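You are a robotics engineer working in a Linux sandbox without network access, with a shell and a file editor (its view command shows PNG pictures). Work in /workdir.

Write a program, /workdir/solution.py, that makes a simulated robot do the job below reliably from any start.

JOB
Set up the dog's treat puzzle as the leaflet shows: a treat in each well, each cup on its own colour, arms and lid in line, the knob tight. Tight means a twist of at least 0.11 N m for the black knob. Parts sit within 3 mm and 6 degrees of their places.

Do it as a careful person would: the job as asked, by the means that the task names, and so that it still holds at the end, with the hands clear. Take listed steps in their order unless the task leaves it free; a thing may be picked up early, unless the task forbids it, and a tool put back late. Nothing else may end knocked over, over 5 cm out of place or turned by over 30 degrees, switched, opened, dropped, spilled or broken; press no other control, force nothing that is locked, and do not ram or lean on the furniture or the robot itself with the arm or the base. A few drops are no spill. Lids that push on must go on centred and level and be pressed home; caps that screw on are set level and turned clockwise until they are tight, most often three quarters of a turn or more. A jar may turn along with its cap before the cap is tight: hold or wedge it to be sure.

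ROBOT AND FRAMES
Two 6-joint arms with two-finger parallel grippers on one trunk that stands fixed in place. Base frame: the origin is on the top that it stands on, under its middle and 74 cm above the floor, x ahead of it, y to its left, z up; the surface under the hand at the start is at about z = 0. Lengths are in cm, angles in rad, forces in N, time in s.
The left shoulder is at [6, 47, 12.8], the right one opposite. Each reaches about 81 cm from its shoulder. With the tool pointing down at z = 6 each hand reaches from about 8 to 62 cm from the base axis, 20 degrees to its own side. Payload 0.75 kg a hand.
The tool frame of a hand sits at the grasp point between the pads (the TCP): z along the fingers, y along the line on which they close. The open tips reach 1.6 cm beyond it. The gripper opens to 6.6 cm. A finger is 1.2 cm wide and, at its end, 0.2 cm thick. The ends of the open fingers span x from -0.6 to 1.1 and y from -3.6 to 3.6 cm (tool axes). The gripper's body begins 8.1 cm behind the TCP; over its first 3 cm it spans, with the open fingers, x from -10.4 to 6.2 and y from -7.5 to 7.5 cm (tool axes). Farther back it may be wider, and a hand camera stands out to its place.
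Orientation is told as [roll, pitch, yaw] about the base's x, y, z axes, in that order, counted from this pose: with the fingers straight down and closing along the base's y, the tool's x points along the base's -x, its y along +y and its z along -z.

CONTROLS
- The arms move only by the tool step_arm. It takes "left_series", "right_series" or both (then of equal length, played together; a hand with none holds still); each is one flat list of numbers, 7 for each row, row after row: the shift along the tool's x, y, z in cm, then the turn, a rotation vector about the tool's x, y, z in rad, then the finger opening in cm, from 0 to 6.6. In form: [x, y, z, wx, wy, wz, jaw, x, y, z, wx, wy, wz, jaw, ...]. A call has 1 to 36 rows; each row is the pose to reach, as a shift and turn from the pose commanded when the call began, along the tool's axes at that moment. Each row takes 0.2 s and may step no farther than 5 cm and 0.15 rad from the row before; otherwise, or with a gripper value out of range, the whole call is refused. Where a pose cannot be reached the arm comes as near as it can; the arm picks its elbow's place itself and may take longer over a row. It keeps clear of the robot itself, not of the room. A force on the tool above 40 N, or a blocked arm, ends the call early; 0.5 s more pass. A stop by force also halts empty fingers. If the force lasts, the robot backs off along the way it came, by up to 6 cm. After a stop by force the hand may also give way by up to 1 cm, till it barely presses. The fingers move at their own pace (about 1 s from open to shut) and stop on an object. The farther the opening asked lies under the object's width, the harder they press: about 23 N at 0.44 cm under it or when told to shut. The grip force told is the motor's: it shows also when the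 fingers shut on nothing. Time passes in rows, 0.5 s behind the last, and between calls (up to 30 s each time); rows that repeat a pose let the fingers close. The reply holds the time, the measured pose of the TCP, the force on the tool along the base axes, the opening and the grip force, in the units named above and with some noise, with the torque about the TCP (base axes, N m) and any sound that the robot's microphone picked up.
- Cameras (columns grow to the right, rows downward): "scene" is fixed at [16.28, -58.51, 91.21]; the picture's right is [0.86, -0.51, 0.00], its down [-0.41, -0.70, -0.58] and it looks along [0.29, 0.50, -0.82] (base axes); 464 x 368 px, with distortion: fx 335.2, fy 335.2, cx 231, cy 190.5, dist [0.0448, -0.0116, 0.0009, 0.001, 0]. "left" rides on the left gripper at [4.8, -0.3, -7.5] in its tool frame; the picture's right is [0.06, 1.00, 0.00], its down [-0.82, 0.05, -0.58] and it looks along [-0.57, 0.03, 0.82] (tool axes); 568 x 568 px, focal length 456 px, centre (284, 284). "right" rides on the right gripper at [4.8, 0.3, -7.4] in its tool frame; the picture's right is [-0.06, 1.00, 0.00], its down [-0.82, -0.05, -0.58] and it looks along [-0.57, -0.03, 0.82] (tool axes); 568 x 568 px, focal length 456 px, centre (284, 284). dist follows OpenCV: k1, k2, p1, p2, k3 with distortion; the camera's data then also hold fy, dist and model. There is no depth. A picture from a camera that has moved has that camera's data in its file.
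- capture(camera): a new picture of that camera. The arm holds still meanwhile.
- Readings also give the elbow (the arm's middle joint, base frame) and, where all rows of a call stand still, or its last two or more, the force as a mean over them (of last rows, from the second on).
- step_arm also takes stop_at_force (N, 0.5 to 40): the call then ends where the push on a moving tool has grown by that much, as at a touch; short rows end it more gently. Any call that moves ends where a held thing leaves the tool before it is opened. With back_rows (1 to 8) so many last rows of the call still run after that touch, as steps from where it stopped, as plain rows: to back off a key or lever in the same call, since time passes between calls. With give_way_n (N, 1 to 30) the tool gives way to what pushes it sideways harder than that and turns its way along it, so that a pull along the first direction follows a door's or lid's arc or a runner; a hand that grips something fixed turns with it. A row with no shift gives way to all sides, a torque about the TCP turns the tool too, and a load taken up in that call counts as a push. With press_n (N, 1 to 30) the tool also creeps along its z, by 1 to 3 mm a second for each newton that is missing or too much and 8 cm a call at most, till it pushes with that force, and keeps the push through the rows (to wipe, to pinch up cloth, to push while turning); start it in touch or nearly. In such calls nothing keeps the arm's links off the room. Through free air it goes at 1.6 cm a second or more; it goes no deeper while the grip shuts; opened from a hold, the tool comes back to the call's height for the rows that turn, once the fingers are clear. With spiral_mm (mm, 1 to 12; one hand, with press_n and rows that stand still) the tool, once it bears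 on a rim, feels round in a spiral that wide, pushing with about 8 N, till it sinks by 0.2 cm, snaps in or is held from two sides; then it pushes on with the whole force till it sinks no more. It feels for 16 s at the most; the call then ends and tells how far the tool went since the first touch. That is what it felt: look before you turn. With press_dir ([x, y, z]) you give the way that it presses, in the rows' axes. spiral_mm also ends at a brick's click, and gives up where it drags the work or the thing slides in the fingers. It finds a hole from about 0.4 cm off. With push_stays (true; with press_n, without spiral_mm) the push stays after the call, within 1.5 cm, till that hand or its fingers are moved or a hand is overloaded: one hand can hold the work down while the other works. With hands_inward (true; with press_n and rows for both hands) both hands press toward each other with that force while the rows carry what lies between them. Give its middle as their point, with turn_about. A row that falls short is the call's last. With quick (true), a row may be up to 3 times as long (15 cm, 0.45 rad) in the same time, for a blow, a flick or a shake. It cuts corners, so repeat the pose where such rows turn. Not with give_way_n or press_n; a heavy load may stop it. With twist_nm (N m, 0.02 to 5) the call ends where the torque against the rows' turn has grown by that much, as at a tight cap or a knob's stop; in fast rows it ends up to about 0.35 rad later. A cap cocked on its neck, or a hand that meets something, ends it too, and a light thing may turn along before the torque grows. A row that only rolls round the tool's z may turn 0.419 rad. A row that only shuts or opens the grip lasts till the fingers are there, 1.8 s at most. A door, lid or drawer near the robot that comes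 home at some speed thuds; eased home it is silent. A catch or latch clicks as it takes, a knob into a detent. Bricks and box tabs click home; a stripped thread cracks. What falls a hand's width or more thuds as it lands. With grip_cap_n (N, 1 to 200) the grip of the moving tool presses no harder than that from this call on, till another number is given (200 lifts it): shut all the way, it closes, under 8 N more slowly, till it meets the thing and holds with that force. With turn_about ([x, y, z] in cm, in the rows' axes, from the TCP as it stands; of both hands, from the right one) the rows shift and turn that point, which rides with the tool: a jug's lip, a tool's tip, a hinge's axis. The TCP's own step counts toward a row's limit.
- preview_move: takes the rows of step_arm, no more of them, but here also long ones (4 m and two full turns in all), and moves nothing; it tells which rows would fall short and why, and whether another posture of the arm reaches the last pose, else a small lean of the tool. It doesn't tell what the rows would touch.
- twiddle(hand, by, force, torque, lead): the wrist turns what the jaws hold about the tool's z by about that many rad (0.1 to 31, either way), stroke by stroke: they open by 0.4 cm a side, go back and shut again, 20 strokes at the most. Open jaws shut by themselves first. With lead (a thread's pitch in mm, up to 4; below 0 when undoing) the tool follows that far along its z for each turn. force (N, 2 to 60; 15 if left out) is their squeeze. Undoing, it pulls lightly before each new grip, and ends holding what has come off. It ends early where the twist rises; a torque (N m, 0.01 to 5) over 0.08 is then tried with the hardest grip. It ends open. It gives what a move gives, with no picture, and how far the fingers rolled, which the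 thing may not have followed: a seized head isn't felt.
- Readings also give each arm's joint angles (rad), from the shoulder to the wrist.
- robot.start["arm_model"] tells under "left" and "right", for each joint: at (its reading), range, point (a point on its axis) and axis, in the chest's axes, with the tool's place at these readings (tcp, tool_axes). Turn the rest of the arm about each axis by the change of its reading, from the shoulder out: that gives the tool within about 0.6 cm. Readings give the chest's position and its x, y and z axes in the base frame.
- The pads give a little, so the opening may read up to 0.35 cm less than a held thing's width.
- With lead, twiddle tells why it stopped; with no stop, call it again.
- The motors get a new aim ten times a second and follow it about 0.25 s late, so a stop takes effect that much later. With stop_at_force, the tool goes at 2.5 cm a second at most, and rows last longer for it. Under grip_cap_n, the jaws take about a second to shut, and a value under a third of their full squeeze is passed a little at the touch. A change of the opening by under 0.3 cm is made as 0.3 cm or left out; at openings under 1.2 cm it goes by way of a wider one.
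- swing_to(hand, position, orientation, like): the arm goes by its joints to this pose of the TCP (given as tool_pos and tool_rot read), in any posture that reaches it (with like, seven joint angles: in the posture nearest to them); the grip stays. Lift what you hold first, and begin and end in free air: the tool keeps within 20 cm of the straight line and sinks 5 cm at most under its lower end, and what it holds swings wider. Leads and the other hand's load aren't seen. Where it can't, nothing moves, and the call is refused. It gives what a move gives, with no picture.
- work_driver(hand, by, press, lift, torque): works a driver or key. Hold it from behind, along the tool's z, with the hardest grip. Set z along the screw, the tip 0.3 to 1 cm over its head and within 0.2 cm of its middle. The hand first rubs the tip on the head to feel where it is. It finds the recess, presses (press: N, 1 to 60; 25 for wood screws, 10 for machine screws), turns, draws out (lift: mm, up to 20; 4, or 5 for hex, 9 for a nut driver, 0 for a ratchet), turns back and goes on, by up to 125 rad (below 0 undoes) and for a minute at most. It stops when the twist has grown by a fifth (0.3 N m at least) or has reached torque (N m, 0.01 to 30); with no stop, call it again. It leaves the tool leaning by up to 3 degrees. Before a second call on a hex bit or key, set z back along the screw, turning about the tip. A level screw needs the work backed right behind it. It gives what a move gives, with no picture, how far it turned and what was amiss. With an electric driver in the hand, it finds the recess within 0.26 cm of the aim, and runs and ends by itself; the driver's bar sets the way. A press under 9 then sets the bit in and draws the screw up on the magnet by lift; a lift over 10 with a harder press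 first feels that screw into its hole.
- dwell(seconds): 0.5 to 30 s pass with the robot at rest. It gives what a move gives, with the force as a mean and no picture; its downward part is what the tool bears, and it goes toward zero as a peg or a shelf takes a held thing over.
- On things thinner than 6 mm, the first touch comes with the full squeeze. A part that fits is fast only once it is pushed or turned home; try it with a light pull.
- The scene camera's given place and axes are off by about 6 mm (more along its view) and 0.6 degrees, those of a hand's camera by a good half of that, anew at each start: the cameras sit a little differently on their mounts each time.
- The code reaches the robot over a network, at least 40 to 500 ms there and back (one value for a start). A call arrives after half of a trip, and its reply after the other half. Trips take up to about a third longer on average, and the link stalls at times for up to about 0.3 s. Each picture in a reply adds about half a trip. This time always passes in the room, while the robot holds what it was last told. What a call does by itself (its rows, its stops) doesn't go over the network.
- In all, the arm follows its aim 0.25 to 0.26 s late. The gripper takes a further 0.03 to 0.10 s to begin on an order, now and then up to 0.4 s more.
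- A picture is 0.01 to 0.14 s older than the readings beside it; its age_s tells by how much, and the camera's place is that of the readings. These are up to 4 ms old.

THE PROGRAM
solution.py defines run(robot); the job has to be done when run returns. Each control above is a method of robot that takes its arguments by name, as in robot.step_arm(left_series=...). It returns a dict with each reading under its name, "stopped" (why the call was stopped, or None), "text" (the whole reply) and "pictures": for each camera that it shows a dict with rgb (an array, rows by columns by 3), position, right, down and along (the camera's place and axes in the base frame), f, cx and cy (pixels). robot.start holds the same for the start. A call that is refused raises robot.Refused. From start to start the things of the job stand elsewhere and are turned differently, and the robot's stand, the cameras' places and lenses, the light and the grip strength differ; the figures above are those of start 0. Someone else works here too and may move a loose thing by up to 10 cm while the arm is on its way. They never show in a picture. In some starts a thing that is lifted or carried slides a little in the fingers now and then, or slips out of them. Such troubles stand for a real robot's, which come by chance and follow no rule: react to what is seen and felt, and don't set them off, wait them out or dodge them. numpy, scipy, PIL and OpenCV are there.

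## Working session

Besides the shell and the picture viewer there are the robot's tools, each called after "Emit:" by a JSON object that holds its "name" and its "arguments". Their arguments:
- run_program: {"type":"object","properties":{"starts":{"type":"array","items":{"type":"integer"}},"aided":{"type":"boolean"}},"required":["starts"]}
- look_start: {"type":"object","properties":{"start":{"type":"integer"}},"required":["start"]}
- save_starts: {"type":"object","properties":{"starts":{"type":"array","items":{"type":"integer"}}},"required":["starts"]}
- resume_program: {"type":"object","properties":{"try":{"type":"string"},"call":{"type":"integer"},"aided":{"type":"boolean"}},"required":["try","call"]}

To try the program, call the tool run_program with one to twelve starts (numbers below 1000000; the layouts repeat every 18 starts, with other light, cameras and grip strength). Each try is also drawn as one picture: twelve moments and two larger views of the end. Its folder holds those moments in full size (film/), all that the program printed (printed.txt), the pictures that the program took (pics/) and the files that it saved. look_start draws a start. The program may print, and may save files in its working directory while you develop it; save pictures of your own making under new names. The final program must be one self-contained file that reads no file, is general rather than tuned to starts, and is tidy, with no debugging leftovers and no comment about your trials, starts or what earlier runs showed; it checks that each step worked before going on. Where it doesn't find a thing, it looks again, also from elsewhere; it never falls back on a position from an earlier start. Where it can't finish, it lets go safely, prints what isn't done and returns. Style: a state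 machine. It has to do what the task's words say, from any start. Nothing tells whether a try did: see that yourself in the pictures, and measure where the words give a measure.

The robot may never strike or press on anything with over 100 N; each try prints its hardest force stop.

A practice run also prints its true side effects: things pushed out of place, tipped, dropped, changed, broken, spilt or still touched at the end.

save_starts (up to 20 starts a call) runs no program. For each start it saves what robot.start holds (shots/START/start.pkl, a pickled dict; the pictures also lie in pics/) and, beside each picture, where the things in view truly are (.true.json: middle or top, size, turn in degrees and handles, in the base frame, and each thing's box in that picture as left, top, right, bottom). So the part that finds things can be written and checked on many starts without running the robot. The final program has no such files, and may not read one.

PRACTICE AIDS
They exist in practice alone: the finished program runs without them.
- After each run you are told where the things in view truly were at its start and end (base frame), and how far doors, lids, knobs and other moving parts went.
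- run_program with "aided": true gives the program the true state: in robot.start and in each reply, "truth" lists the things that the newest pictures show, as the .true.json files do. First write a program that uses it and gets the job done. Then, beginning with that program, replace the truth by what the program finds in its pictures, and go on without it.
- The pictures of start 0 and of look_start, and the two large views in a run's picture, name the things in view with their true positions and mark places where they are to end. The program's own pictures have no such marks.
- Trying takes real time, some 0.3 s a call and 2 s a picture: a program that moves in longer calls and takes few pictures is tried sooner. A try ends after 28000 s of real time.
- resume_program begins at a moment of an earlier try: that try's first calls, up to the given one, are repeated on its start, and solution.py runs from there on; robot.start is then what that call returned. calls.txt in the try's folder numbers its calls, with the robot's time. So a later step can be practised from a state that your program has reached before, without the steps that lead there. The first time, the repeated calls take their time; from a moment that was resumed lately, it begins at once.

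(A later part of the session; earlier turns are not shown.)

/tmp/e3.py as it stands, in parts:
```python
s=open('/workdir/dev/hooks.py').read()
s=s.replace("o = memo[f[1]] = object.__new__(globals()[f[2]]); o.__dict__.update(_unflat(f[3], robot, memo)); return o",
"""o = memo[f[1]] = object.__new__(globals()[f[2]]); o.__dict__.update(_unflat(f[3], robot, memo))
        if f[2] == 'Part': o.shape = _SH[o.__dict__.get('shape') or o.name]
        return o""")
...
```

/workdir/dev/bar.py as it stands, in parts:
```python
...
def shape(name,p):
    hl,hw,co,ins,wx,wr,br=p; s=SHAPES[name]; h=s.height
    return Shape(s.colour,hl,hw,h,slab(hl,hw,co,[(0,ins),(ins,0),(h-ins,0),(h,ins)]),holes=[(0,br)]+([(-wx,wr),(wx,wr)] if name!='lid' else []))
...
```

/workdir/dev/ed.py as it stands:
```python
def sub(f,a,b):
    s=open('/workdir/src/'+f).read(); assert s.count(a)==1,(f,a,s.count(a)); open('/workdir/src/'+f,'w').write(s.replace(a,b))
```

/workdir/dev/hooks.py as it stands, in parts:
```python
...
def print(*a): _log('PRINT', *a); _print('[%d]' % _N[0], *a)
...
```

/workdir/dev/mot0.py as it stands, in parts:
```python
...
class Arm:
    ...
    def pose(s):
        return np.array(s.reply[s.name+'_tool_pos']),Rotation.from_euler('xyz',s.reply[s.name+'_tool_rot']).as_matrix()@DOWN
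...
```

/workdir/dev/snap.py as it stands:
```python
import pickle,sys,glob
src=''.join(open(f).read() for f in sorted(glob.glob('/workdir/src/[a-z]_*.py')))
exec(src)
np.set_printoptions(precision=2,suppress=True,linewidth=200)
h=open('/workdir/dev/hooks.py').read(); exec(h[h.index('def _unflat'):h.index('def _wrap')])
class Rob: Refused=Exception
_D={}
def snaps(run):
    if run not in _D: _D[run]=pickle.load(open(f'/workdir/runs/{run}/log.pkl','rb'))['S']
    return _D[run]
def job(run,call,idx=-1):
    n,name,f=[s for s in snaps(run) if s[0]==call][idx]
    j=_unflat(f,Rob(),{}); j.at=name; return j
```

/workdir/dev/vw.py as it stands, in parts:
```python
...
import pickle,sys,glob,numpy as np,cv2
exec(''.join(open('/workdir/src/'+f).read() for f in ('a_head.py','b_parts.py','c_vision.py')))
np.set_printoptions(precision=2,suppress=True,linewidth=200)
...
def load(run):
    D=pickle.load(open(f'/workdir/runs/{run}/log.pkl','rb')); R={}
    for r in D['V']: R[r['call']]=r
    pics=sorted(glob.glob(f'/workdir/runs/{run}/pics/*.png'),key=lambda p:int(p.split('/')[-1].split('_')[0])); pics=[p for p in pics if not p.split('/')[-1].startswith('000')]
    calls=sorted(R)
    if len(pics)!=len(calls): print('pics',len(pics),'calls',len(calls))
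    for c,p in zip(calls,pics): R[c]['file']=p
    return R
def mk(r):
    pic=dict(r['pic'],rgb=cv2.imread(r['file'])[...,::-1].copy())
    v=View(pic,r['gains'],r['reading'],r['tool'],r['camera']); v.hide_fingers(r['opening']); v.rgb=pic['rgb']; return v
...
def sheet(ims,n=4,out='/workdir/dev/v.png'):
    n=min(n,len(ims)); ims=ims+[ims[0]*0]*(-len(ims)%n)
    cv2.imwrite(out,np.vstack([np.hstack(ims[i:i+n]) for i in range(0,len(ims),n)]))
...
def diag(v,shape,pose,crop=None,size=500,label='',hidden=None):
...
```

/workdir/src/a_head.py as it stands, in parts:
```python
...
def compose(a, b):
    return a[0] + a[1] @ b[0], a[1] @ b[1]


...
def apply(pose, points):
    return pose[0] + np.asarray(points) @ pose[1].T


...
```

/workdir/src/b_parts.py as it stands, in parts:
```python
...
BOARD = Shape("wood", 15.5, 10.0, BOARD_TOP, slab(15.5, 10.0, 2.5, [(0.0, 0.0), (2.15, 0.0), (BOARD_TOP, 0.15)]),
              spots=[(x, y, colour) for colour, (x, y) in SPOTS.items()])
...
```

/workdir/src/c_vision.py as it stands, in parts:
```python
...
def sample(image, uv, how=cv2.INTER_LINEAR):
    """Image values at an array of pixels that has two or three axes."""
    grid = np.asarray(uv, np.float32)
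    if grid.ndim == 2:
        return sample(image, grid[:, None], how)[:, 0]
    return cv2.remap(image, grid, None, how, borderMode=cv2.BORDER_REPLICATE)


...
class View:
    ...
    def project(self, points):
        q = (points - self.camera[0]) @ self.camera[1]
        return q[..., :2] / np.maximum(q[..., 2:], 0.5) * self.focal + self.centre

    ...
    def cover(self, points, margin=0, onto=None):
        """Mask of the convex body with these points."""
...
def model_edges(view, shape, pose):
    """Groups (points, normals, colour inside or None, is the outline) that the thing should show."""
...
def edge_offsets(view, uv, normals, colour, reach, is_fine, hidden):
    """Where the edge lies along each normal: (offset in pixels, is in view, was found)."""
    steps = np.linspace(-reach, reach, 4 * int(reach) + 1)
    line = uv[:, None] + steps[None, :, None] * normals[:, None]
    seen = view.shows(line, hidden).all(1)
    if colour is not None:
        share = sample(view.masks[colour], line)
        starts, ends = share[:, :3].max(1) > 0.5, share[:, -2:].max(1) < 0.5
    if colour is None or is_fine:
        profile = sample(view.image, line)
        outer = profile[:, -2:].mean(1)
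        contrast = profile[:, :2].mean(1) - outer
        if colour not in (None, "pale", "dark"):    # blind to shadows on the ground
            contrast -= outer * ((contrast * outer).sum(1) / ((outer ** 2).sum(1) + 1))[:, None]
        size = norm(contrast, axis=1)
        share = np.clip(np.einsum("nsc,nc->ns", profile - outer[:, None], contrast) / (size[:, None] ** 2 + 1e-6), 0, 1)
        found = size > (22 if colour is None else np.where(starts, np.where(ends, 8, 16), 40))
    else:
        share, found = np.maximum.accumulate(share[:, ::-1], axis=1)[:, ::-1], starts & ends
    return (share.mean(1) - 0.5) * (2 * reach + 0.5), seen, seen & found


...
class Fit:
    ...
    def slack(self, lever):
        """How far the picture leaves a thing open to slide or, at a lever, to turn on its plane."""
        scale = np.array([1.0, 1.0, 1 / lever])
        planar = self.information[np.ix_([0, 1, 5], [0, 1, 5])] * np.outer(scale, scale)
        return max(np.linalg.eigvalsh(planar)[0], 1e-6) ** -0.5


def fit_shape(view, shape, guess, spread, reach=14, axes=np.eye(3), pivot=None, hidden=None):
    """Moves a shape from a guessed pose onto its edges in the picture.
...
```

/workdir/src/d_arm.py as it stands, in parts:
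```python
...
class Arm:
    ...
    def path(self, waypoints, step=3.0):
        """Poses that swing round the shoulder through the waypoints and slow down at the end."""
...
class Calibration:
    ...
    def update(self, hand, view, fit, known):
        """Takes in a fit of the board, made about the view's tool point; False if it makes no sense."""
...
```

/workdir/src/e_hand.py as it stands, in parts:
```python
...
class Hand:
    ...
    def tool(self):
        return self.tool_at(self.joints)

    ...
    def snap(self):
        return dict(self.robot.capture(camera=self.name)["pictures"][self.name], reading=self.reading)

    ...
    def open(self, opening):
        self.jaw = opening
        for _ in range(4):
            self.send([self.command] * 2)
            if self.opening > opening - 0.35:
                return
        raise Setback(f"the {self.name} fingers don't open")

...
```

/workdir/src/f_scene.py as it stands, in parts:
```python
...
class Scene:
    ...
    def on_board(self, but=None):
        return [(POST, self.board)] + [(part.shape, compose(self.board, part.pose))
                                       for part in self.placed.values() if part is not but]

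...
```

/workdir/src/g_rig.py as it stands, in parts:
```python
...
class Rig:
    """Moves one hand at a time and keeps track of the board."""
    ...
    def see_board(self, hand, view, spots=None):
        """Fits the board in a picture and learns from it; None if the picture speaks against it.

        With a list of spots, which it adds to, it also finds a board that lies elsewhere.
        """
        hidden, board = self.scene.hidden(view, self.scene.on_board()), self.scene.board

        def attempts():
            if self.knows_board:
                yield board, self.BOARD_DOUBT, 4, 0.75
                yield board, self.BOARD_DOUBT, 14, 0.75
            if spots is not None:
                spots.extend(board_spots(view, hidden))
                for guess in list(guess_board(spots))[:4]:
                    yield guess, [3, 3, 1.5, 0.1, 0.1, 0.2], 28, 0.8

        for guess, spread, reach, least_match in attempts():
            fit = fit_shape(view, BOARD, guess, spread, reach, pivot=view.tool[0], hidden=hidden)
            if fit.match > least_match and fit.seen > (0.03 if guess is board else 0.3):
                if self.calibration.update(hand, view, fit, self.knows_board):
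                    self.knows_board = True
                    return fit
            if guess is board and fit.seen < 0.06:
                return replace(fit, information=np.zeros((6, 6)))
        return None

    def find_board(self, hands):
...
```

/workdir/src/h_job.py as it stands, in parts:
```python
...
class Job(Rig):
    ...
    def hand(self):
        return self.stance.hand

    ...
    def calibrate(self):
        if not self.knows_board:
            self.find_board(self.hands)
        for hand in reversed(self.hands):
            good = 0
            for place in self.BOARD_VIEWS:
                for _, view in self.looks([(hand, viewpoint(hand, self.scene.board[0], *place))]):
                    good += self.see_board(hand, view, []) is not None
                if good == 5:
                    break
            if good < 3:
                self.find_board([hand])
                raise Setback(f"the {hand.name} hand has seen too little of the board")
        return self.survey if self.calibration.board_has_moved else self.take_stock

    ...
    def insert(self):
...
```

```bash
cd /workdir && cat > dev/t1.py <<'EOF'
import pickle,glob,numpy as np
np.set_printoptions(precision=2,suppress=True,linewidth=200)
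n=0;h=np.zeros(5,int)
for run in sorted(glob.glob('/workdir/runs/03[015]_*')):
    D=pickle.load(open(run+'/log.pkl','rb'))
    last=None
    for r in D['V']:
        f=[x for x in r['fits'] if x[0]=='board']
        if not f or r['call']<50: continue
        n+=1
        if len(f)>1 and f[0][3]>0.03:
            print(run[-12:],r['call'],' | '.join('seen %.2f m %.2f d %.2f'%(x[3],x[2],np.linalg.norm((x[1][0]-f[0][1][0])[:2])) for x in f[:3]))
print(n)
EOF
python3 dev/t1.py > /tmp/o.txt; wc -l /tmp/o.txt; head -100 /tmp/o.txt
```

```text
37 /tmp/o.txt
030_start108 351 seen 0.45 m 0.68 d 0.00 | seen 0.45 m 0.68 d 0.00
030_start111 606 seen 0.17 m 0.21 d 0.00 | seen 0.15 m 0.98 d 0.61
031_start112 469 seen 0.28 m 0.95 d 0.00 | seen 0.28 m 0.98 d 0.05
035_start124 68 seen 0.30 m 0.69 d 0.00 | seen 0.23 m 0.88 d 0.29
035_start124 98 seen 0.08 m 0.54 d 0.00 | seen 0.08 m 0.54 d 0.00
035_start124 100 seen 0.15 m 0.73 d 0.00 | seen 0.15 m 0.73 d 0.00
035_start124 105 seen 0.10 m 0.61 d 0.00 | seen 0.10 m 0.58 d 0.01
035_start124 109 seen 0.09 m 0.55 d 0.00 | seen 0.09 m 0.55 d 0.00
035_start124 111 seen 0.15 m 0.73 d 0.00 | seen 0.15 m 0.73 d 0.00
035_start124 113 seen 0.13 m 0.73 d 0.00 | seen 0.12 m 0.72 d 1.26 | seen 0.11 m 0.61 d 1.15
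035_start124 117 seen 0.10 m 0.68 d 0.00 | seen 0.10 m 0.68 d 0.00
035_start124 141 seen 0.09 m 0.58 d 0.00 | seen 0.09 m 0.58 d 0.00
035_start124 146 seen 0.11 m 0.69 d 0.00 | seen 0.12 m 0.54 d 0.16
035_start124 150 seen 0.09 m 0.58 d 0.00 | seen 0.09 m 0.58 d 0.00
035_start124 224 seen 0.09 m 0.50 d 0.00 | seen 0.09 m 0.50 d 0.00
035_start124 226 seen 0.14 m 0.75 d 0.00 | seen 0.14 m 0.75 d 0.00
035_start124 228 seen 0.13 m 0.70 d 0.00 | seen 0.12 m 0.66 d 1.11 | seen 0.11 m 0.52 d 1.06
035_start124 300 seen 0.12 m 0.63 d 0.00 | seen 0.12 m 0.54 d 0.03
035_start124 302 seen 0.18 m 0.68 d 0.00 | seen 0.18 m 0.68 d 0.00
035_start124 304 seen 0.16 m 0.74 d 0.00 | seen 0.16 m 0.59 d 0.77 | seen 0.17 m 0.57 d 0.63
035_start124 316 seen 0.36 m 0.68 d 0.00 | seen 0.38 m 0.55 d 0.52 | seen 0.29 m 0.68 d 1.25
035_start124 332 seen 0.25 m 0.65 d 0.00 | seen 0.22 m 0.75 d 0.30
035_start124 348 seen 0.38 m 0.69 d 0.00 | seen 0.32 m 0.74 d 0.26
035_start125 266 seen 0.20 m 0.74 d 0.00 | seen 0.20 m 0.74 d 0.00
035_start126 88 seen 0.09 m 0.62 d 0.00 | seen 0.08 m 0.77 d 0.90
035_start126 91 seen 0.08 m 0.68 d 0.00 | seen 0.09 m 0.66 d 0.10
035_start126 93 seen 0.31 m 0.26 d 0.00 | seen 0.32 m 1.00 d 0.96
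035_start126 96 seen 0.09 m 0.59 d 0.00 | seen 0.08 m 0.73 d 0.83
035_start126 176 seen 0.10 m 0.55 d 0.00 | seen 0.13 m 0.48 d 0.77
035_start126 182 seen 0.09 m 0.72 d 0.00 | seen 0.13 m 0.48 d 0.64
035_start126 209 seen 0.07 m 0.74 d 0.00 | seen 0.07 m 0.74 d 0.00
035_start126 214 seen 0.10 m 0.73 d 0.00 | seen 0.08 m 0.78 d 0.60
035_start126 236 seen 0.11 m 0.65 d 0.00 | seen 0.09 m 0.61 d 0.81
035_start126 272 seen 0.09 m 0.62 d 0.00 | seen 0.09 m 0.62 d 0.01
035_start126 281 seen 0.09 m 0.66 d 0.00 | seen 0.09 m 0.66 d 0.00
035_start126 310 seen 0.07 m 0.74 d 0.00 | seen 0.07 m 0.74 d 0.00
2853
```

```bash
cd /workdir && cat > dev/e1.py <<'EOF'
from ed import sub
sub('g_rig.py','''        With a list of spots, which it adds to, it also finds a board that lies elsewhere.
        """
        hidden, board = self.scene.hidden(view, self.scene.on_board()), self.scene.board
''','''        Where it is hidden or washed out by glare, the fit holds no information. With a
        list of spots, which it adds to, it also finds a board that lies elsewhere.
        """
        hidden, board, vague = self.scene.hidden(view, self.scene.on_board()), self.scene.board, None
''')
sub('g_rig.py','''                yield board, self.BOARD_DOUBT, 4, 0.75
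                yield board, self.BOARD_DOUBT, 14, 0.75
''','''                yield board, self.BOARD_DOUBT, 4, 0.72
                yield board, self.BOARD_DOUBT, 14, 0.8
''')
sub('g_rig.py','''            if fit.match > least_match and fit.seen > (0.03 if guess is board else 0.3):
                if self.calibration.update(hand, view, fit, self.knows_board):
                    self.knows_board = True
                    return fit
            if guess is board and fit.seen < 0.06:
                return replace(fit, information=np.zeros((6, 6)))
        return None
''','''            if fit.match > (0.92 if vague else least_match) and fit.seen > (0.03 if guess is board else 0.3):
                if self.calibration.update(hand, view, fit, self.knows_board):
                    self.knows_board = True
                    return fit
            if guess is board and (fit.seen < 0.06 or fit.match > 0.45 and reach == 4):
                vague = replace(fit, information=np.zeros((6, 6)))
                if fit.seen < 0.06:
                    break
        return vague
''')
sub('h_job.py','''                    good += self.see_board(hand, view, []) is not None
''','''                    fit = self.see_board(hand, view, [])
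                    good += bool(fit and fit.information.any())
''')
EOF
cd dev && python3 e1.py; cd ..; for r in runs/03[015]_*; do awk '/CALIBRATE/{f=1} /TAKE_STOCK/{exit} f && /board/{printf "%s%s/%s ", substr($3,1,1), $6, $8}' $r/log.txt; echo " ${r: -3}"; done | cut -c1-170
```

```text
r0.63/1.00 r0.34/1.00 r0.67/1.00 r0.49/1.00 r0.78/1.00 l0.51/1.00 l0.49/1.00 l0.64/1.00 l0.47/1.00 l0.66/1.00  100
r0.95/1.00 r0.35/1.00 r0.67/1.00 r0.78/1.00 r0.95/1.00 l0.62/1.00 l0.37/1.00 l0.67/1.00 l0.51/1.00 l0.76/1.00  101
r0.68/1.00 r0.33/1.00 r0.68/1.00 r0.63/1.00 r0.74/1.00 l0.61/0.95 l0.45/1.00 l0.65/0.87 l0.44/1.00 l0.70/1.00  102
r0.77/1.00 r0.38/1.00 r0.66/1.00 r0.86/1.00 r0.77/1.00 l0.54/1.00 l0.32/1.00 l0.77/1.00 l0.58/1.00 l0.73/1.00  103
r0.68/1.00 r0.39/1.00 r0.60/1.00 r0.53/1.00 r0.79/1.00 l0.52/1.00 l0.47/1.00 l0.62/0.78 l0.47/1.00 l0.67/1.00  104
r0.44/1.00 r0.38/1.00 r0.58/1.00 r0.36/1.00 r0.78/1.00 l0.65/0.88 l0.43/1.00 l0.56/0.54 l0.77/0.87 l0.77/0.94 l0.81/0.81  105
r0.60/1.00 r0.42/1.00 r0.67/1.00 r0.76/1.00 r0.70/1.00 l0.52/1.00 l0.27/1.00 l0.55/1.00 l0.45/1.00 l0.61/1.00  106
r0.54/1.00 r0.51/0.98 r0.60/1.00 r0.68/1.00 r0.68/1.00 l0.53/1.00 l0.48/1.00 l0.69/1.00 l0.63/1.00 l0.52/1.00  107
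r0.62/1.00 r0.46/0.96 r0.65/1.00 r0.81/0.95 r0.62/1.00 l0.77/1.00 l0.30/1.00 l0.78/0.96 l0.65/1.00 l0.73/1.00  108
r0.52/1.00 r0.44/1.00 r0.64/1.00 r0.50/1.00 r0.79/1.00 l0.75/1.00 l0.37/1.00 l0.68/1.00 l0.79/1.00 l0.69/1.00  109
r0.66/1.00 r0.44/1.00 r0.70/1.00 r0.83/1.00 r0.68/1.00 l0.63/1.00 l0.24/1.00 l0.70/1.00 l0.55/1.00 l0.71/1.00  110
r0.46/1.00 r0.29/1.00 r0.61/1.00 r0.43/1.00 r0.64/1.00 l0.56/1.00 l0.44/1.00 l0.67/1.00 l0.65/1.00 l0.70/1.00  111
r0.76/1.00 r0.38/1.00 r0.65/1.00 r0.86/1.00 r0.77/1.00 l0.54/1.00 l0.32/1.00 l0.77/1.00 l0.58/1.00 l0.73/1.00  103
r0.67/1.00 r0.39/1.00 r0.60/1.00 r0.52/1.00 r0.79/1.00 l0.51/1.00 l0.47/1.00 l0.61/0.77 l0.47/1.00 l0.68/1.00  104
r0.54/1.00 r0.37/1.00 r0.61/1.00 r0.47/1.00 r0.68/1.00 l0.55/1.00 l0.62/1.00 l0.52/1.00 l0.68/1.00 l0.91/1.00  107
r0.63/1.00 r0.45/0.99 r0.66/1.00 r0.81/0.95 r0.63/1.00 l0.76/1.00 l0.31/1.00 l0.77/0.96 l0.65/1.00 l0.72/1.00  108
r0.58/1.00 r0.33/1.00 r0.66/1.00 r0.50/1.00 r0.74/1.00 l0.54/1.00 l0.45/1.00 l0.64/1.00 l0.70/1.00 l0.73/1.00  112
r0.72/1.00 r0.38/1.00 r0.70/1.00 r0.69/1.00 r0.70/1.00 l0.54/1.00 l0.43/1.00 l0.64/1.00 l0.44/1.00 l0.69/1.00  113
r0.83/1.00 r0.42/1.00 r0.61/1.00 r0.91/1.00 r0.95/1.00 l0.54/1.00 l0.30/1.00 l0.72/1.00 l0.55/1.00 l0.74/1.00  114
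r0.56/1.00 r0.32/1.00 r0.67/1.00 r0.63/0.77 r0.71/0.97 l0.60/0.89 l0.45/1.00 l0.65/0.90 l0.59/0.85 l0.74/1.00  115
r0.65/1.00 r0.35/1.00 r0.66/1.00 r0.48/1.00 r0.81/1.00 l0.49/1.00 l0.45/1.00 l0.62/0.97 l0.54/1.00 l0.69/1.00  116
r0.54/1.00 r0.32/1.00 r0.60/1.00 r0.37/1.00 r0.69/1.00 l0.66/1.00 l0.50/1.00 l0.60/1.00 l0.65/1.00 l0.83/1.00  117
r0.62/1.00 r0.34/1.00 r0.71/1.00 r0.49/1.00 r0.78/1.00 l0.55/1.00 l0.49/1.00 l0.63/1.00 l0.48/1.00 l0.66/1.00  118
r0.89/1.00 r0.33/1.00 r0.70/1.00 r0.77/1.00 r0.92/1.00 l0.57/1.00 l0.35/1.00 l0.68/1.00 l0.48/1.00 l0.76/1.00  119
r0.67/1.00 r0.36/1.00 r0.73/1.00 r0.59/1.00 r0.69/1.00 l0.59/0.93 l0.46/1.00 l0.64/0.86 l0.46/1.00 l0.69/1.00  120
r0.77/1.00 r0.37/1.00 r0.64/1.00 r0.83/1.00 r0.75/1.00 l0.62/1.00 l0.38/1.00 l0.81/1.00 l0.57/1.00 l0.76/1.00  121
r0.63/1.00 r0.39/1.00 r0.65/1.00 r0.52/1.00 r0.76/1.00 l0.54/1.00 l0.44/1.00 l0.59/1.00 l0.47/1.00 l0.64/1.00  122
r0.43/0.93 r0.38/1.00 r0.58/0.96 r0.40/0.82 r0.78/1.00 l0.65/0.92 l0.43/1.00 l0.64/0.74 l0.74/0.85 l0.74/0.99 l0.84/0.84  123
r0.59/0.92 r0.43/0.85 r0.67/1.00 r0.77/0.69 r0.68/0.67 r0.72/0.65 r0.44/0.75 l0.54/0.94 l0.33/1.00 l0.57/1.00 l0.51/1.00 l0.68/1.00  124
r0.57/1.00 r0.40/0.83 r0.68/1.00 r0.46/1.00 r0.68/1.00 l0.59/0.93 l0.61/0.81 l0.44/0.92 l0.68/0.90 l0.89/0.87  125
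r0.63/0.98 r0.48/0.95 r0.66/1.00 r0.80/0.94 r0.65/0.99 l0.74/1.00 l0.31/1.00 l0.78/1.00 l0.61/1.00 l0.70/1.00  126
r0.49/1.00 r0.39/1.00 r0.61/1.00 r0.37/1.00 r0.67/1.00 l0.78/1.00 l0.36/1.00 l0.67/1.00 l0.77/1.00 l0.70/1.00  127
r0.63/1.00 r0.44/1.00 r0.69/1.00 r0.80/1.00 r0.64/1.00 l0.58/1.00 l0.27/1.00 l0.71/1.00 l0.54/1.00 l0.66/1.00  128
r0.50/1.00 r0.27/1.00 r0.56/1.00 r0.40/1.00 r0.67/1.00 l0.58/1.00 l0.47/1.00 l0.67/1.00 l0.64/1.00 l0.69/1.00  129
r0.57/1.00 r0.33/1.00 r0.68/1.00 r0.49/1.00 r0.78/1.00 l0.58/1.00 l0.46/1.00 l0.65/1.00 l0.72/1.00 l0.76/1.00  130
r0.71/1.00 r0.39/1.00 r0.71/1.00 r0.69/1.00 r0.68/1.00 l0.55/1.00 l0.44/1.00 l0.62/1.00 l0.44/1.00 l0.67/1.00  131
```

```bash
cd /workdir && cat > dev/glare.py <<'EOF'
"""all board fits with a low match: diag sheet"""
import sys; sys.path.insert(0,'/workdir/dev')
from vw import load,mk,diag,sheet,draw
exec(open('/workdir/dev/snap.py').read())
def cases(runs,lo=0.45,hi=0.8,minseen=0.06):
    for run in runs:
        R=load(run)
        for c,r in R.items():
            f=[x for x in r['fits'] if x[0]=='board']
            if c>24 and f and lo<max(x[2] for x in f[:2])<hi and f[0][3]>minseen:
                n=max(s[0] for s in snaps(run) if s[0]<c); j=job(run,n)
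                v=mk(r); hand=[h for h in j.hands if h.name==r['hand']][0]
                if hand.load: v.cover(apply(compose(v.tool,hand.load.pose),hand.load.shape.hull),4,v.hidden)
                best=max(f[:2],key=lambda x:x[2]) if f[0][2]<0.45 else f[0]
                v.camera=best[4]
                yield run,c,v,best,j.scene.hidden(v,j.scene.on_board())
if __name__=='__main__':
    ims=[diag(v,BOARD,b[1],None,450,'%s %d %.2f'%(run[-3:],c,b[2]),hid) for run,c,v,b,hid in cases(sys.argv[1:],minseen=0.2)]
    print(len(ims)); sheet(ims[:12],4)
EOF
python3 dev/glare.py 035_start124 035_start123 030_start105 031_start115 030_start108 031_start104
```

```text
18
```

View /workdir/dev/v.png

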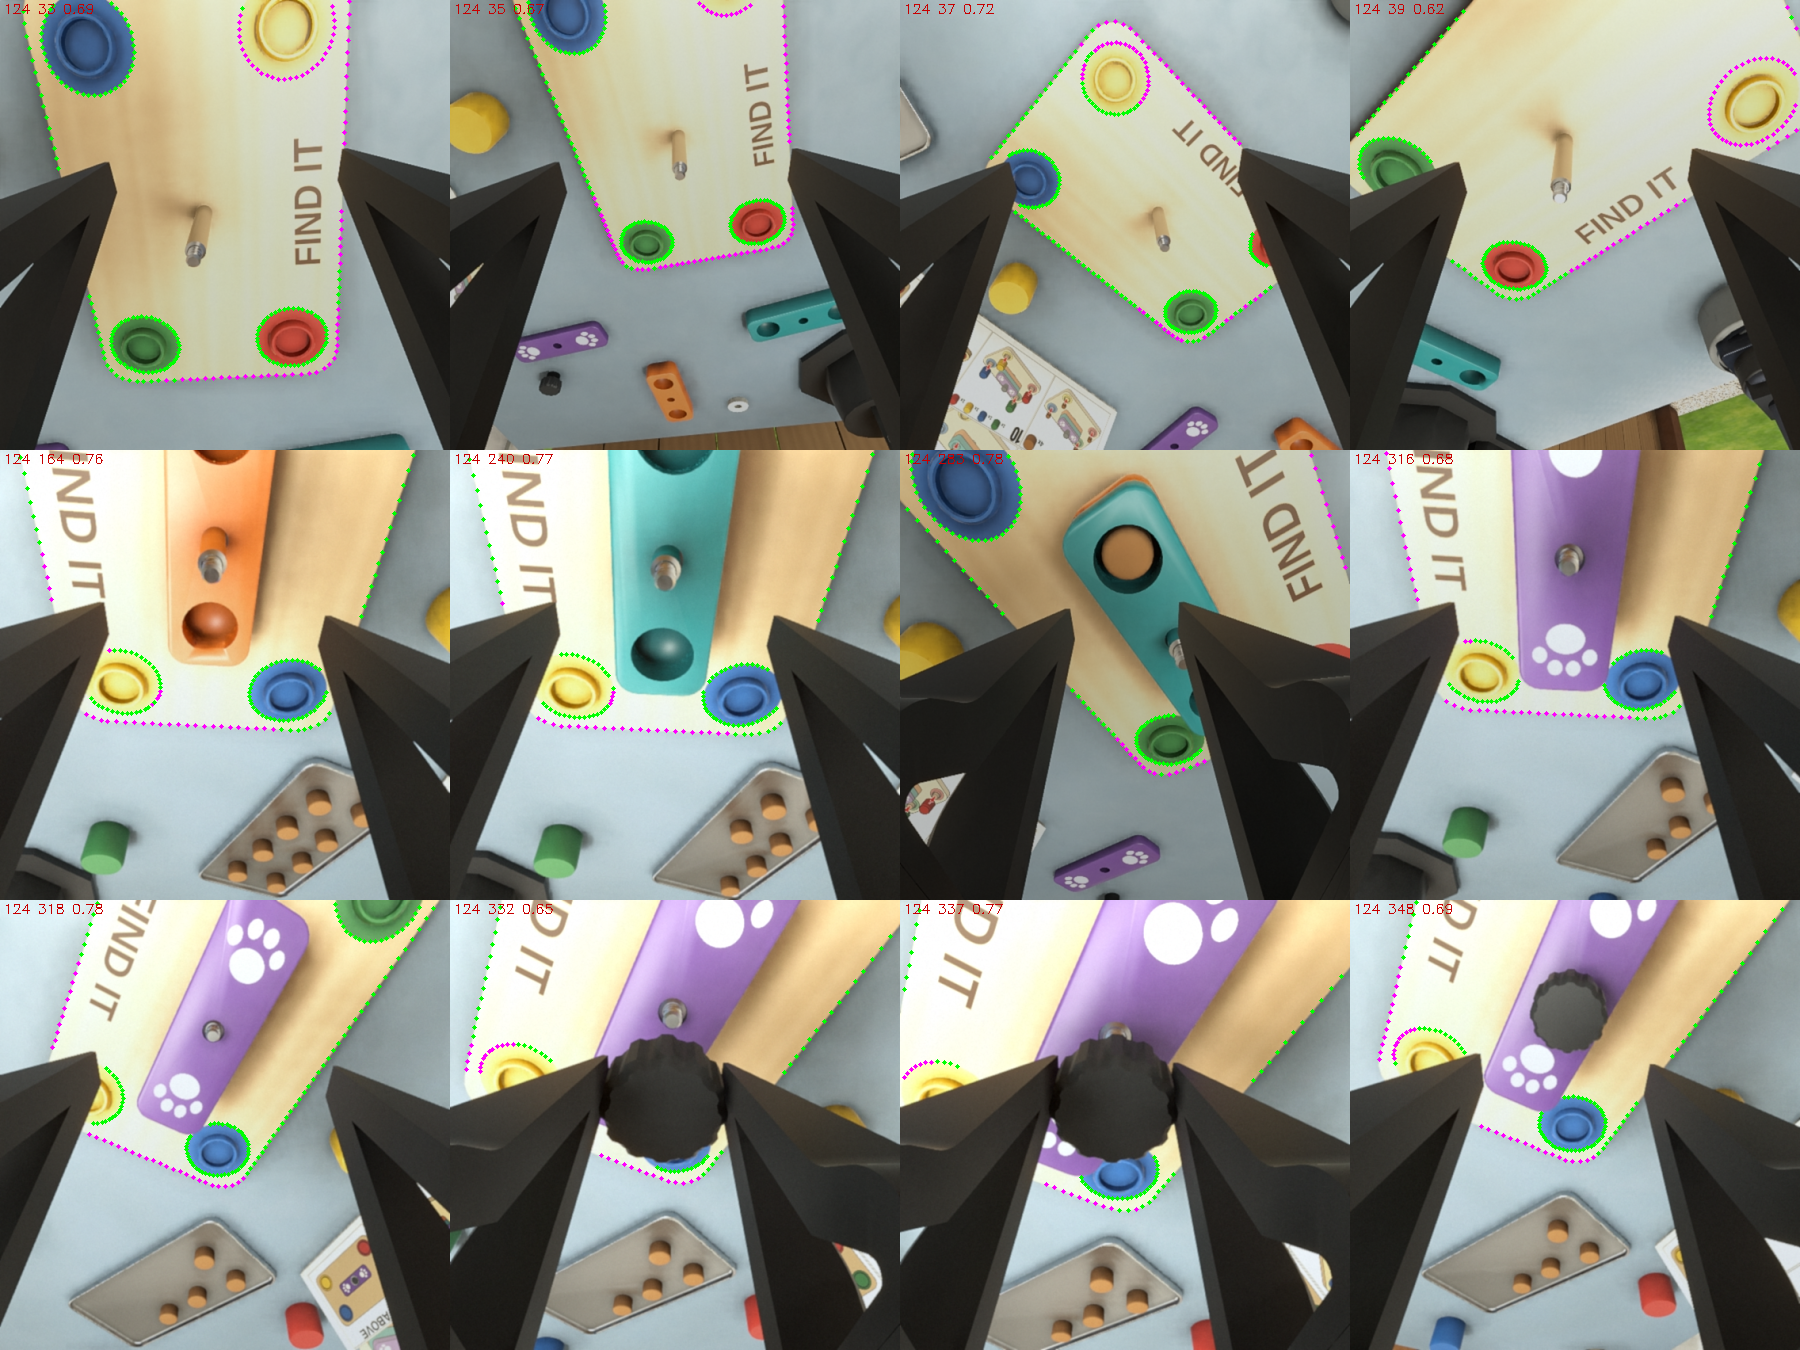

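```bash
cd /workdir && cat > dev/t1.py <<'EOF'
exec(open('/workdir/dev/glare.py').read().split("if __name__")[0])
for run,c,v,b,hid in cases(['035_start124','035_start126','035_start123','030_start105','031_start115','030_start108','031_start104']):
    for pts,n,col,_ in model_edges(v,BOARD,b[1]):
        uv=v.project(pts); off,seen,ok=edge_offsets(v,uv,n,col,3,True,hid)
        bad=seen&~ok
        if bad.sum()>5 and c%2==0:
            i=sample(v.image,uv-3*n)[bad]; o=sample(v.image,uv+3*n)[bad]
            con=i-o; con-=o*((con*o).sum(1)/(o**2).sum(1))[:,None]
            i=np.median(i,0); o=np.median(o,0); hsv=lambda x: cv2.cvtColor(np.float32(x)[None,None],cv2.COLOR_RGB2HSV)[0,0]
            print(run[-3:],c,col,bad.sum(),'in',i.round(),hsv(i)[:2],'w %.2f'%(i[0]/i[2]),'out',o.round(),'w %.2f'%(o[0]/o[2]),'size %.0f'%np.median(norm(con,axis=1)))
EOF
python3 dev/t1.py | head -70
```

```text
124 98 wood 13 in [233. 244. 244.] [180.     0.04] w 0.96 out [178. 198. 214.] w 0.83 size 23
124 100 wood 13 in [226. 240. 244.] [191.81   0.07] w 0.93 out [172. 190. 205.] w 0.84 size 18
124 102 red 9 in [241. 201. 201.] [0.51 0.17] w 1.20 out [243. 244. 244.] w 1.00 size 34
124 146 wood 11 in [233. 244. 244.] [180.     0.04] w 0.96 out [183. 205. 221.] w 0.83 size 25
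124 150 wood 13 in [233. 244. 244.] [180.     0.04] w 0.96 out [178. 198. 214.] w 0.83 size 24
124 152 wood 12 in [236. 244. 244.] [180.     0.03] w 0.97 out [180. 200. 216.] w 0.84 size 25
124 164 wood 28 in [224. 239. 243.] [194.14   0.08] w 0.92 out [187. 208. 228.] w 0.82 size 23
124 224 wood 14 in [215. 229. 232.] [192.62   0.07] w 0.93 out [165. 185. 200.] w 0.82 size 17
124 226 wood 12 in [224. 238. 243.] [194.66   0.08] w 0.92 out [170. 190. 205.] w 0.83 size 20
124 228 red 12 in [240. 206. 205.] [1.14 0.15] w 1.17 out [243. 244. 244.] w 1.00 size 28
124 240 wood 24 in [227. 242. 243.] [185.86   0.07] w 0.93 out [191. 213. 234.] w 0.81 size 24
124 300 wood 15 in [223. 238. 232.] [154.34   0.06] w 0.96 out [168. 188. 205.] w 0.82 size 25
124 302 wood 19 in [218. 233. 231.] [173.37   0.06] w 0.94 out [161. 179. 193.] w 0.83 size 23
124 304 red 9 in [242. 199. 199.] [0.06 0.18] w 1.22 out [244. 244. 244.] w 1.00 size 35
124 308 wood 10 in [233. 244. 244.] [180.     0.04] w 0.96 out [185. 206. 224.] w 0.83 size 25
124 316 wood 36 in [209. 223. 228.] [196.7    0.08] w 0.92 out [174. 194. 212.] w 0.82 size 19
124 318 wood 35 in [221. 235. 239.] [191.54   0.08] w 0.92 out [179. 199. 218.] w 0.82 size 25
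124 332 wood 18 in [229. 243. 240.] [166.9    0.06] w 0.95 out [184. 207. 226.] w 0.82 size 28
124 332 yellow 11 in [240. 244. 199.] [65.2   0.18] w 1.20 out [240. 244. 244.] w 0.98 size 35
124 348 wood 29 in [223. 238. 240.] [188.68   0.07] w 0.93 out [180. 201. 220.] w 0.82 size 25
124 348 yellow 10 in [231. 244. 194.] [75.4  0.2] w 1.19 out [233. 244. 242.] w 0.96 size 38
124 660 wood 27 in [221. 235. 234.] [172.6    0.06] w 0.95 out [160. 177. 191.] w 0.84 size 23
126 88 yellow 11 in [231. 231. 191.] [60.75  0.18] w 1.21 out [231. 231. 231.] w 1.00 size 33
126 96 yellow 12 in [231. 231. 196.] [60.07  0.15] w 1.18 out [231. 231. 231.] w 1.00 size 29
126 176 yellow 13 in [231. 231. 196.] [60.22  0.15] w 1.18 out [231. 231. 231.] w 1.00 size 28
126 182 yellow 8 in [231. 231. 186.] [60.21  0.2 ] w 1.25 out [231. 231. 231.] w 1.00 size 37
126 214 yellow 8 in [231. 231. 189.] [60.    0.18] w 1.23 out [231. 231. 231.] w 1.00 size 35
126 236 yellow 12 in [231. 231. 187.] [60.64  0.19] w 1.24 out [231. 231. 231.] w 1.00 size 36
126 272 yellow 11 in [231. 231. 193.] [60.69  0.17] w 1.20 out [231. 231. 231.] w 1.00 size 31
126 310 yellow 6 in [231. 231. 184.] [60.74  0.2 ] w 1.25 out [231. 231. 231.] w 1.00 size 38
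105 44 wood 25 in [189. 200. 181.] [93.54  0.09] w 1.05 out [141. 158. 172.] w 0.82 size 31
105 44 yellow 48 in [190. 204. 167.] [82.5   0.18] w 1.14 out [190. 203. 192.] w 0.99 size 20
104 44 yellow 46 in [242. 249. 198.] [67.73  0.2 ] w 1.22 out [242. 249. 235.] w 1.03 size 30
```

```bash
cd /workdir && cat > dev/e1.py <<'EOF'
from ed import sub
sub('c_vision.py','''        outer = profile[:, -2:].mean(1)
        contrast = profile[:, :2].mean(1) - outer
        if colour not in (None, "pale", "dark"):    # blind to shadows on the ground
            contrast -= outer * ((contrast * outer).sum(1) / ((outer ** 2).sum(1) + 1))[:, None]
''','''        inner, outer = profile[:, :2].mean(1), profile[:, -2:].mean(1)
        contrast, is_glaring = inner - outer, False
        if colour not in (None, "pale", "dark"):    # blind to shadows on the ground
            contrast -= outer * ((contrast * outer).sum(1) / ((outer ** 2).sum(1) + 1))[:, None]
            is_glaring = inner.min(1) > 160
''')
sub('c_vision.py','''        found = size > (22 if colour is None else np.where(starts, np.where(ends, 8, 16), 40))
''','''        found = size > (22 if colour is None else np.select([starts & ends, starts | is_glaring], [8, 15], 40))
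''')
EOF
cd dev && python3 e1.py; cd ..; cat > dev/t1.py <<'EOF'
exec(open('/workdir/dev/glare.py').read().split("if __name__")[0])
for run,c,v,b,hid in cases(['035_start124','035_start126','035_start123','030_start105','031_start115','030_start108','031_start104']):
    f=fit_shape(v,BOARD,b[1],Rig.BOARD_DOUBT,4,pivot=v.tool[0],hidden=hid)
    g=fit_shape(v,BOARD,(b[1][0]+[0.5,0.5,0],b[1][1]),Rig.BOARD_DOUBT,4,pivot=v.tool[0],hidden=hid)
    print(run[-3:],c,'seen %.2f match %.2f -> %.2f'%(b[3],b[2],f.match),f.twist[:3],'slack %.3f'%f.slack(10.),' shifted: %.2f'%g.match, (g.pose[0]-f.pose[0])[:2])
EOF
python3 dev/t1.py
```

```text
124 33 seen 0.77 match 0.69 -> 0.96 [0.01 0.   0.01] slack 0.007  shifted: 0.79 [0.04 0.04]
124 35 seen 0.68 match 0.67 -> 0.99 [0.   0.   0.02] slack 0.010  shifted: 0.99 [0.   0.01]
124 37 seen 0.73 match 0.72 -> 1.00 [0.05 0.01 0.  ] slack 0.010  shifted: 0.54 [0.36 0.52]
124 39 seen 0.54 match 0.62 -> 1.00 [-0.01 -0.01  0.  ] slack 0.011  shifted: 0.72 [0.01 0.04]
124 98 seen 0.08 match 0.54 -> 1.00 [-0.01 -0.    0.02] slack 22.957  shifted: 0.00 [0.51 0.54]
124 100 seen 0.15 match 0.73 -> 1.00 [-0.04  0.1   0.02] slack 0.025  shifted: 1.00 [0.01 0.02]
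124 102 seen 0.13 match 0.77 -> 1.00 [ 0.07  0.08 -0.02] slack 0.030  shifted: 0.12 [0.43 0.79]
124 105 seen 0.10 match 0.61 -> 1.00 [ 0.03  0.01 -0.  ] slack 0.032  shifted: 0.29 [0.63 0.45]
124 109 seen 0.09 match 0.55 -> 1.00 [-0.03  0.06 -0.  ] slack 0.067  shifted: 0.00 [0.51 0.46]
124 111 seen 0.15 match 0.73 -> 1.00 [-0.03  0.08 -0.01] slack 0.023  shifted: 1.00 [0.01 0.01]
124 113 seen 0.13 match 0.73 -> 1.00 [ 0.07  0.13 -0.03] slack 0.030  shifted: 0.10 [0.5  0.74]
124 117 seen 0.10 match 0.68 -> 1.00 [ 0.01 -0.01 -0.01] slack 0.034  shifted: 0.25 [0.67 0.5 ]
124 141 seen 0.09 match 0.58 -> 1.00 [-0.01  0.05  0.01] slack 0.070  shifted: 1.00 [0.04 0.07]
124 146 seen 0.11 match 0.69 -> 1.00 [ 0.03  0.01 -0.01] slack 0.032  shifted: 0.33 [0.63 0.48]
124 150 seen 0.09 match 0.58 -> 1.00 [-0.    0.02 -0.  ] slack 0.045  shifted: 0.07 [0.29 0.25]
124 152 seen 0.17 match 0.76 -> 1.00 [-0.02  0.04 -0.01] slack 0.024  shifted: 1.00 [0.01 0.02]
124 164 seen 0.40 match 0.76 -> 1.00 [ 0.02  0.03 -0.03] slack 0.012  shifted: 0.52 [0.74 0.14]
124 224 seen 0.09 match 0.50 -> 1.00 [-0.02 -0.    0.02] slack 0.058  shifted: 0.84 [0.01 0.06]
124 226 seen 0.14 match 0.75 -> 1.00 [-0.01  0.01 -0.04] slack 0.026  shifted: 1.00 [0.01 0.01]
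124 228 seen 0.13 match 0.70 -> 1.00 [ 0.08  0.13 -0.05] slack 0.030  shifted: 0.17 [0.51 0.73]
124 240 seen 0.37 match 0.77 -> 1.00 [ 0.02  0.02 -0.03] slack 0.012  shifted: 0.47 [0.65 0.01]
124 283 seen 0.35 match 0.78 -> 0.89 [-0.01 -0.   -0.02] slack 0.012  shifted: 0.89 [0.   0.01]
124 300 seen 0.12 match 0.63 -> 1.00 [ 0.03 -0.02 -0.02] slack 0.029  shifted: 0.24 [0.75 0.51]
124 302 seen 0.18 match 0.68 -> 1.00 [-0.04 -0.03  0.02] slack 0.021  shifted: 0.97 [0.01 0.01]
124 304 seen 0.16 match 0.74 -> 1.00 [0.01 0.16 0.02] slack 0.024  shifted: 0.16 [0.58 0.63]
124 308 seen 0.14 match 0.78 -> 1.00 [ 0.02 -0.01 -0.01] slack 0.025  shifted: 0.42 [0.6  0.49]
124 316 seen 0.36 match 0.68 -> 0.99 [ 0.02  0.04 -0.03] slack 0.014  shifted: 0.51 [ 0.5  -0.34]
124 318 seen 0.49 match 0.78 -> 1.00 [ 0.03  0.07 -0.02] slack 0.011  shifted: 1.00 [0.   0.01]
124 332 seen 0.25 match 0.65 -> 1.00 [-0.04 -0.02 -0.04] slack 0.018  shifted: 0.43 [ 0.64 -0.26]
124 337 seen 0.23 match 0.77 -> 1.00 [ 0.01 -0.01 -0.02] slack 0.014  shifted: 1.00 [0.01 0.01]
124 348 seen 0.38 match 0.69 -> 1.00 [ 0.02  0.06 -0.02] slack 0.013  shifted: 0.78 [ 0.1  -0.07]
124 660 seen 0.40 match 0.78 -> 1.00 [ 0.01 -0.01  0.01] slack 0.012  shifted: 0.31 [0.31 0.23]
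126 88 seen 0.09 match 0.62 -> 1.00 [0.03 0.02 0.02] slack 0.062  shifted: 0.18 [0.56 0.56]
126 91 seen 0.08 match 0.68 -> 0.74 [ 0.02 -0.09  0.03] slack 0.086  shifted: 0.31 [0.46 0.49]
126 96 seen 0.09 match 0.59 -> 1.00 [ 0.07 -0.06  0.05] slack 0.067  shifted: 0.27 [0.53 0.59]
126 176 seen 0.10 match 0.55 -> 1.00 [0.06 0.05 0.04] slack 0.058  shifted: 0.18 [0.52 0.42]
126 182 seen 0.09 match 0.72 -> 1.00 [ 0.05  0.04 -0.01] slack 0.053  shifted: 0.14 [0.47 0.37]
126 209 seen 0.07 match 0.74 -> 1.00 [0.02 0.06 0.02] slack 0.087  shifted: 0.00 [0.49 0.44]
126 214 seen 0.10 match 0.73 -> 1.00 [0.04 0.06 0.03] slack 0.054  shifted: 0.19 [0.55 0.44]
126 233 seen 0.34 match 0.80 -> 0.97 [-0.15  0.51  0.29] slack 0.027  shifted: 0.98 [0.01 0.01]
126 236 seen 0.11 match 0.65 -> 1.00 [0.08 0.08 0.04] slack 0.060  shifted: 0.16 [0.49 0.56]
126 272 seen 0.09 match 0.62 -> 1.00 [0.07 0.12 0.03] slack 0.064  shifted: 0.12 [0.49 0.53]
126 281 seen 0.09 match 0.66 -> 1.00 [0.04 0.06 0.03] slack 0.066  shifted: 0.10 [0.49 0.59]
126 310 seen 0.07 match 0.74 -> 1.00 [0.02 0.07 0.02] slack 0.087  shifted: 0.00 [0.5  0.43]
123 43 seen 0.64 match 0.74 -> 0.74 [-0.04 -0.01  0.  ] slack 0.016  shifted: 0.20 [0.52 0.85]
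105 44 seen 0.65 match 0.61 -> 0.96 [ 0.07 -0.01 -0.01] slack 0.011  shifted: 0.30 [0.3 0.6]
115 33 seen 0.63 match 0.77 -> 1.00 [-0.08 -0.03 -0.06] slack 0.008  shifted: 0.94 [0.   0.02]
108 351 seen 0.45 match 0.68 -> 1.00 [-0.02 -0.09 -0.01] slack 0.010  shifted: 0.65 [0.02 0.09]
104 44 seen 0.61 match 0.77 -> 1.00 [ 0.01 -0.02 -0.01] slack 0.008  shifted: 0.41 [0.15 0.23]
```

```bash
cd /workdir && sed -i 's/yield board, self.BOARD_DOUBT, 4, 0.72/yield board, self.BOARD_DOUBT, 4, 0.75/' src/g_rig.py && cat dev/walls.py; cat dev/stray.py; cat dev/chaos.py
```

```text
exec(open('/workdir/dev/snap.py').read())
import sys; sys.path.insert(0,'/workdir/dev')
import vw
def paint(sc):
    H=np.zeros(sc.CELLS.shape[:2])
    for x,y,z in sc.walls[len(sc.ROBOT):]:
        i,k=int(round(x-sc.CELLS[0,0,0])),int(round(y+75)); H[i,k]=max(H[i,k],z)
    im=np.zeros((*H.shape,3),np.uint8); im[...,0]=sc.bare*160; im[...,2]=np.where(H>0,60+H*6,0); im[...,1]=(H>=12)*100
    return cv2.resize(im[::-1,::-1],None,fx=2.6,fy=2.6,interpolation=cv2.INTER_NEAREST)
ims=[]
for r in sys.argv[1:]:
    S=snaps(r); k=[s for s in S if s[1]=='take_stock'][0]; j=_unflat(k[2],Rob(),{}); R=vw.load(r)
    j.scene.bare,j.scene.tray=np.zeros((2,*j.scene.CELLS.shape[:2]),bool)
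    for h,p in j.pictures: p['rgb']=cv2.imread(R[p['call']]['file'])[...,::-1].copy()
    j.take_stock(); print(r,len(j.scene.loose),end='; ')
    im=paint(j.scene); cv2.putText(im,r,(3,195),0,.45,(255,255,255),1); ims.append(im)
ims+=[ims[0]*0]*(-len(ims)%4)
cv2.imwrite('/workdir/dev/v.png',np.vstack([np.hstack(ims[i:i+4]) for i in range(0,len(ims),4)]))
"""stray.py RUN [name-filter] [from to step]: what sight_strays finds in recorded views"""
import sys,time
exec(open('/workdir/dev/snap.py').read())
from vw import load
SO={}; run=sys.argv[1]; R=load(run); S=snaps(run)
lo,hi,st=map(int,sys.argv[2:5]); only=sys.argv[5:] 
for c in [c for c in R if lo<=c<=hi][::st]:
    r=R[c]; n=max(s[0] for s in S if s[0]<c); j=job(run,n)
    if j.task is None: continue
    v=View(dict(r['pic'],rgb=cv2.imread(r['file'])[...,::-1].copy()),r['gains'],r['reading'],r['tool'],r['camera']); v.hide_fingers(r['opening'])
    h=[h for h in j.hands if h.name==r['hand']][0]
    if h.load or j.at in('grasp','grip_knob','release'): continue
    t=time.time(); out=[]
    for name in only or SHAPES:
        for f in j.scene.sight_strays(v,name):
            known=[p for p in j.scene.loose if p.name==name and norm(p.pose[0]-f.pose[0])<1.5]
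            so=standout(v,f,j.scene.clutter(v,SHAPES[name],f.pose[0][2])) if f.shape.colour else -1; SO.setdefault(name,[]).append(round(so,2)) if known else 0
            if only or not known or f.shape.is_tipped or lean(f.pose[1])>.03:
                out.append('%s%s %s %s m%.2f s%.2f lean %.0f so %.2f'%('' if known else 'NEW ',name,'' if not f.shape.is_tipped else 'head' if f.shape.is_round else 'side',f.pose[0].round(1),f.match,f.seen,np.degrees(lean(f.pose[1])),so))
    if out or only: print(c,j.at,'%.1fs'%(time.time()-t),' | '.join(out))
print({k:(len(x),float(min(x))) for k,x in SO.items()})
# practice only: lets parts go on the way, to try the recovery
_dropped = set(); _rng = []
_carry0 = Job.carry
def _carry(j):
    if not _rng: _rng.append(np.random.default_rng(int(abs(j.calibration.state[-3]) * 1e4) % 100000))
    rng = _rng[0]
    if j.step in _dropped or j.spot or j.part.shape.is_tipped: return _carry0(j)
    _dropped.add(j.step)
    if rng.random() > (0.25 if j.step.name == 'treat' else 0.5): return _carry0(j)
    hand, (pose, entry), obstacles = j.hand, j.target(), j.scene.obstacles()
    [put] = j.stances(pose, entry, obstacles, [j.stance])
    if put.cost == np.inf: return _carry0(j)
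    j.stance = put
    for other in j.hands:
        if other is not hand: j.park(other)
    path = route(hand, j.tool_over(entry + 4.5), obstacles)
    n = int(rng.integers(2, max(3, len(path) - 1)))
    hand.travel(path[:n])
    tilt = rng.choice([0.0, 0.6, 0.8]) if j.part.shape.is_round and j.step.name != 'spacer' else 0.0
    if tilt:
        there = raised(hand.tool, 1.5)[0], attitude(heading(hand.tool[1]), j.stance.tilt + tilt)
        if clearance(hand, there, obstacles) > 1.5 and hand.margin(there) > 0.05: hand.slide(there)
        else: tilt = 0.0
    _log('DROP', j.step.name, j.step.where, 'row %d of %d' % (n, len(path)), 'tilt', tilt, 'from', compose(hand.tool, j.part.pose)[0])
    hand.jaw = 6.6; hand.send([hand.command] * 4)
    raise Setback('DROP ' + j.step.name)
_carry.__name__ = 'carry'; Job.carry = _carry
```

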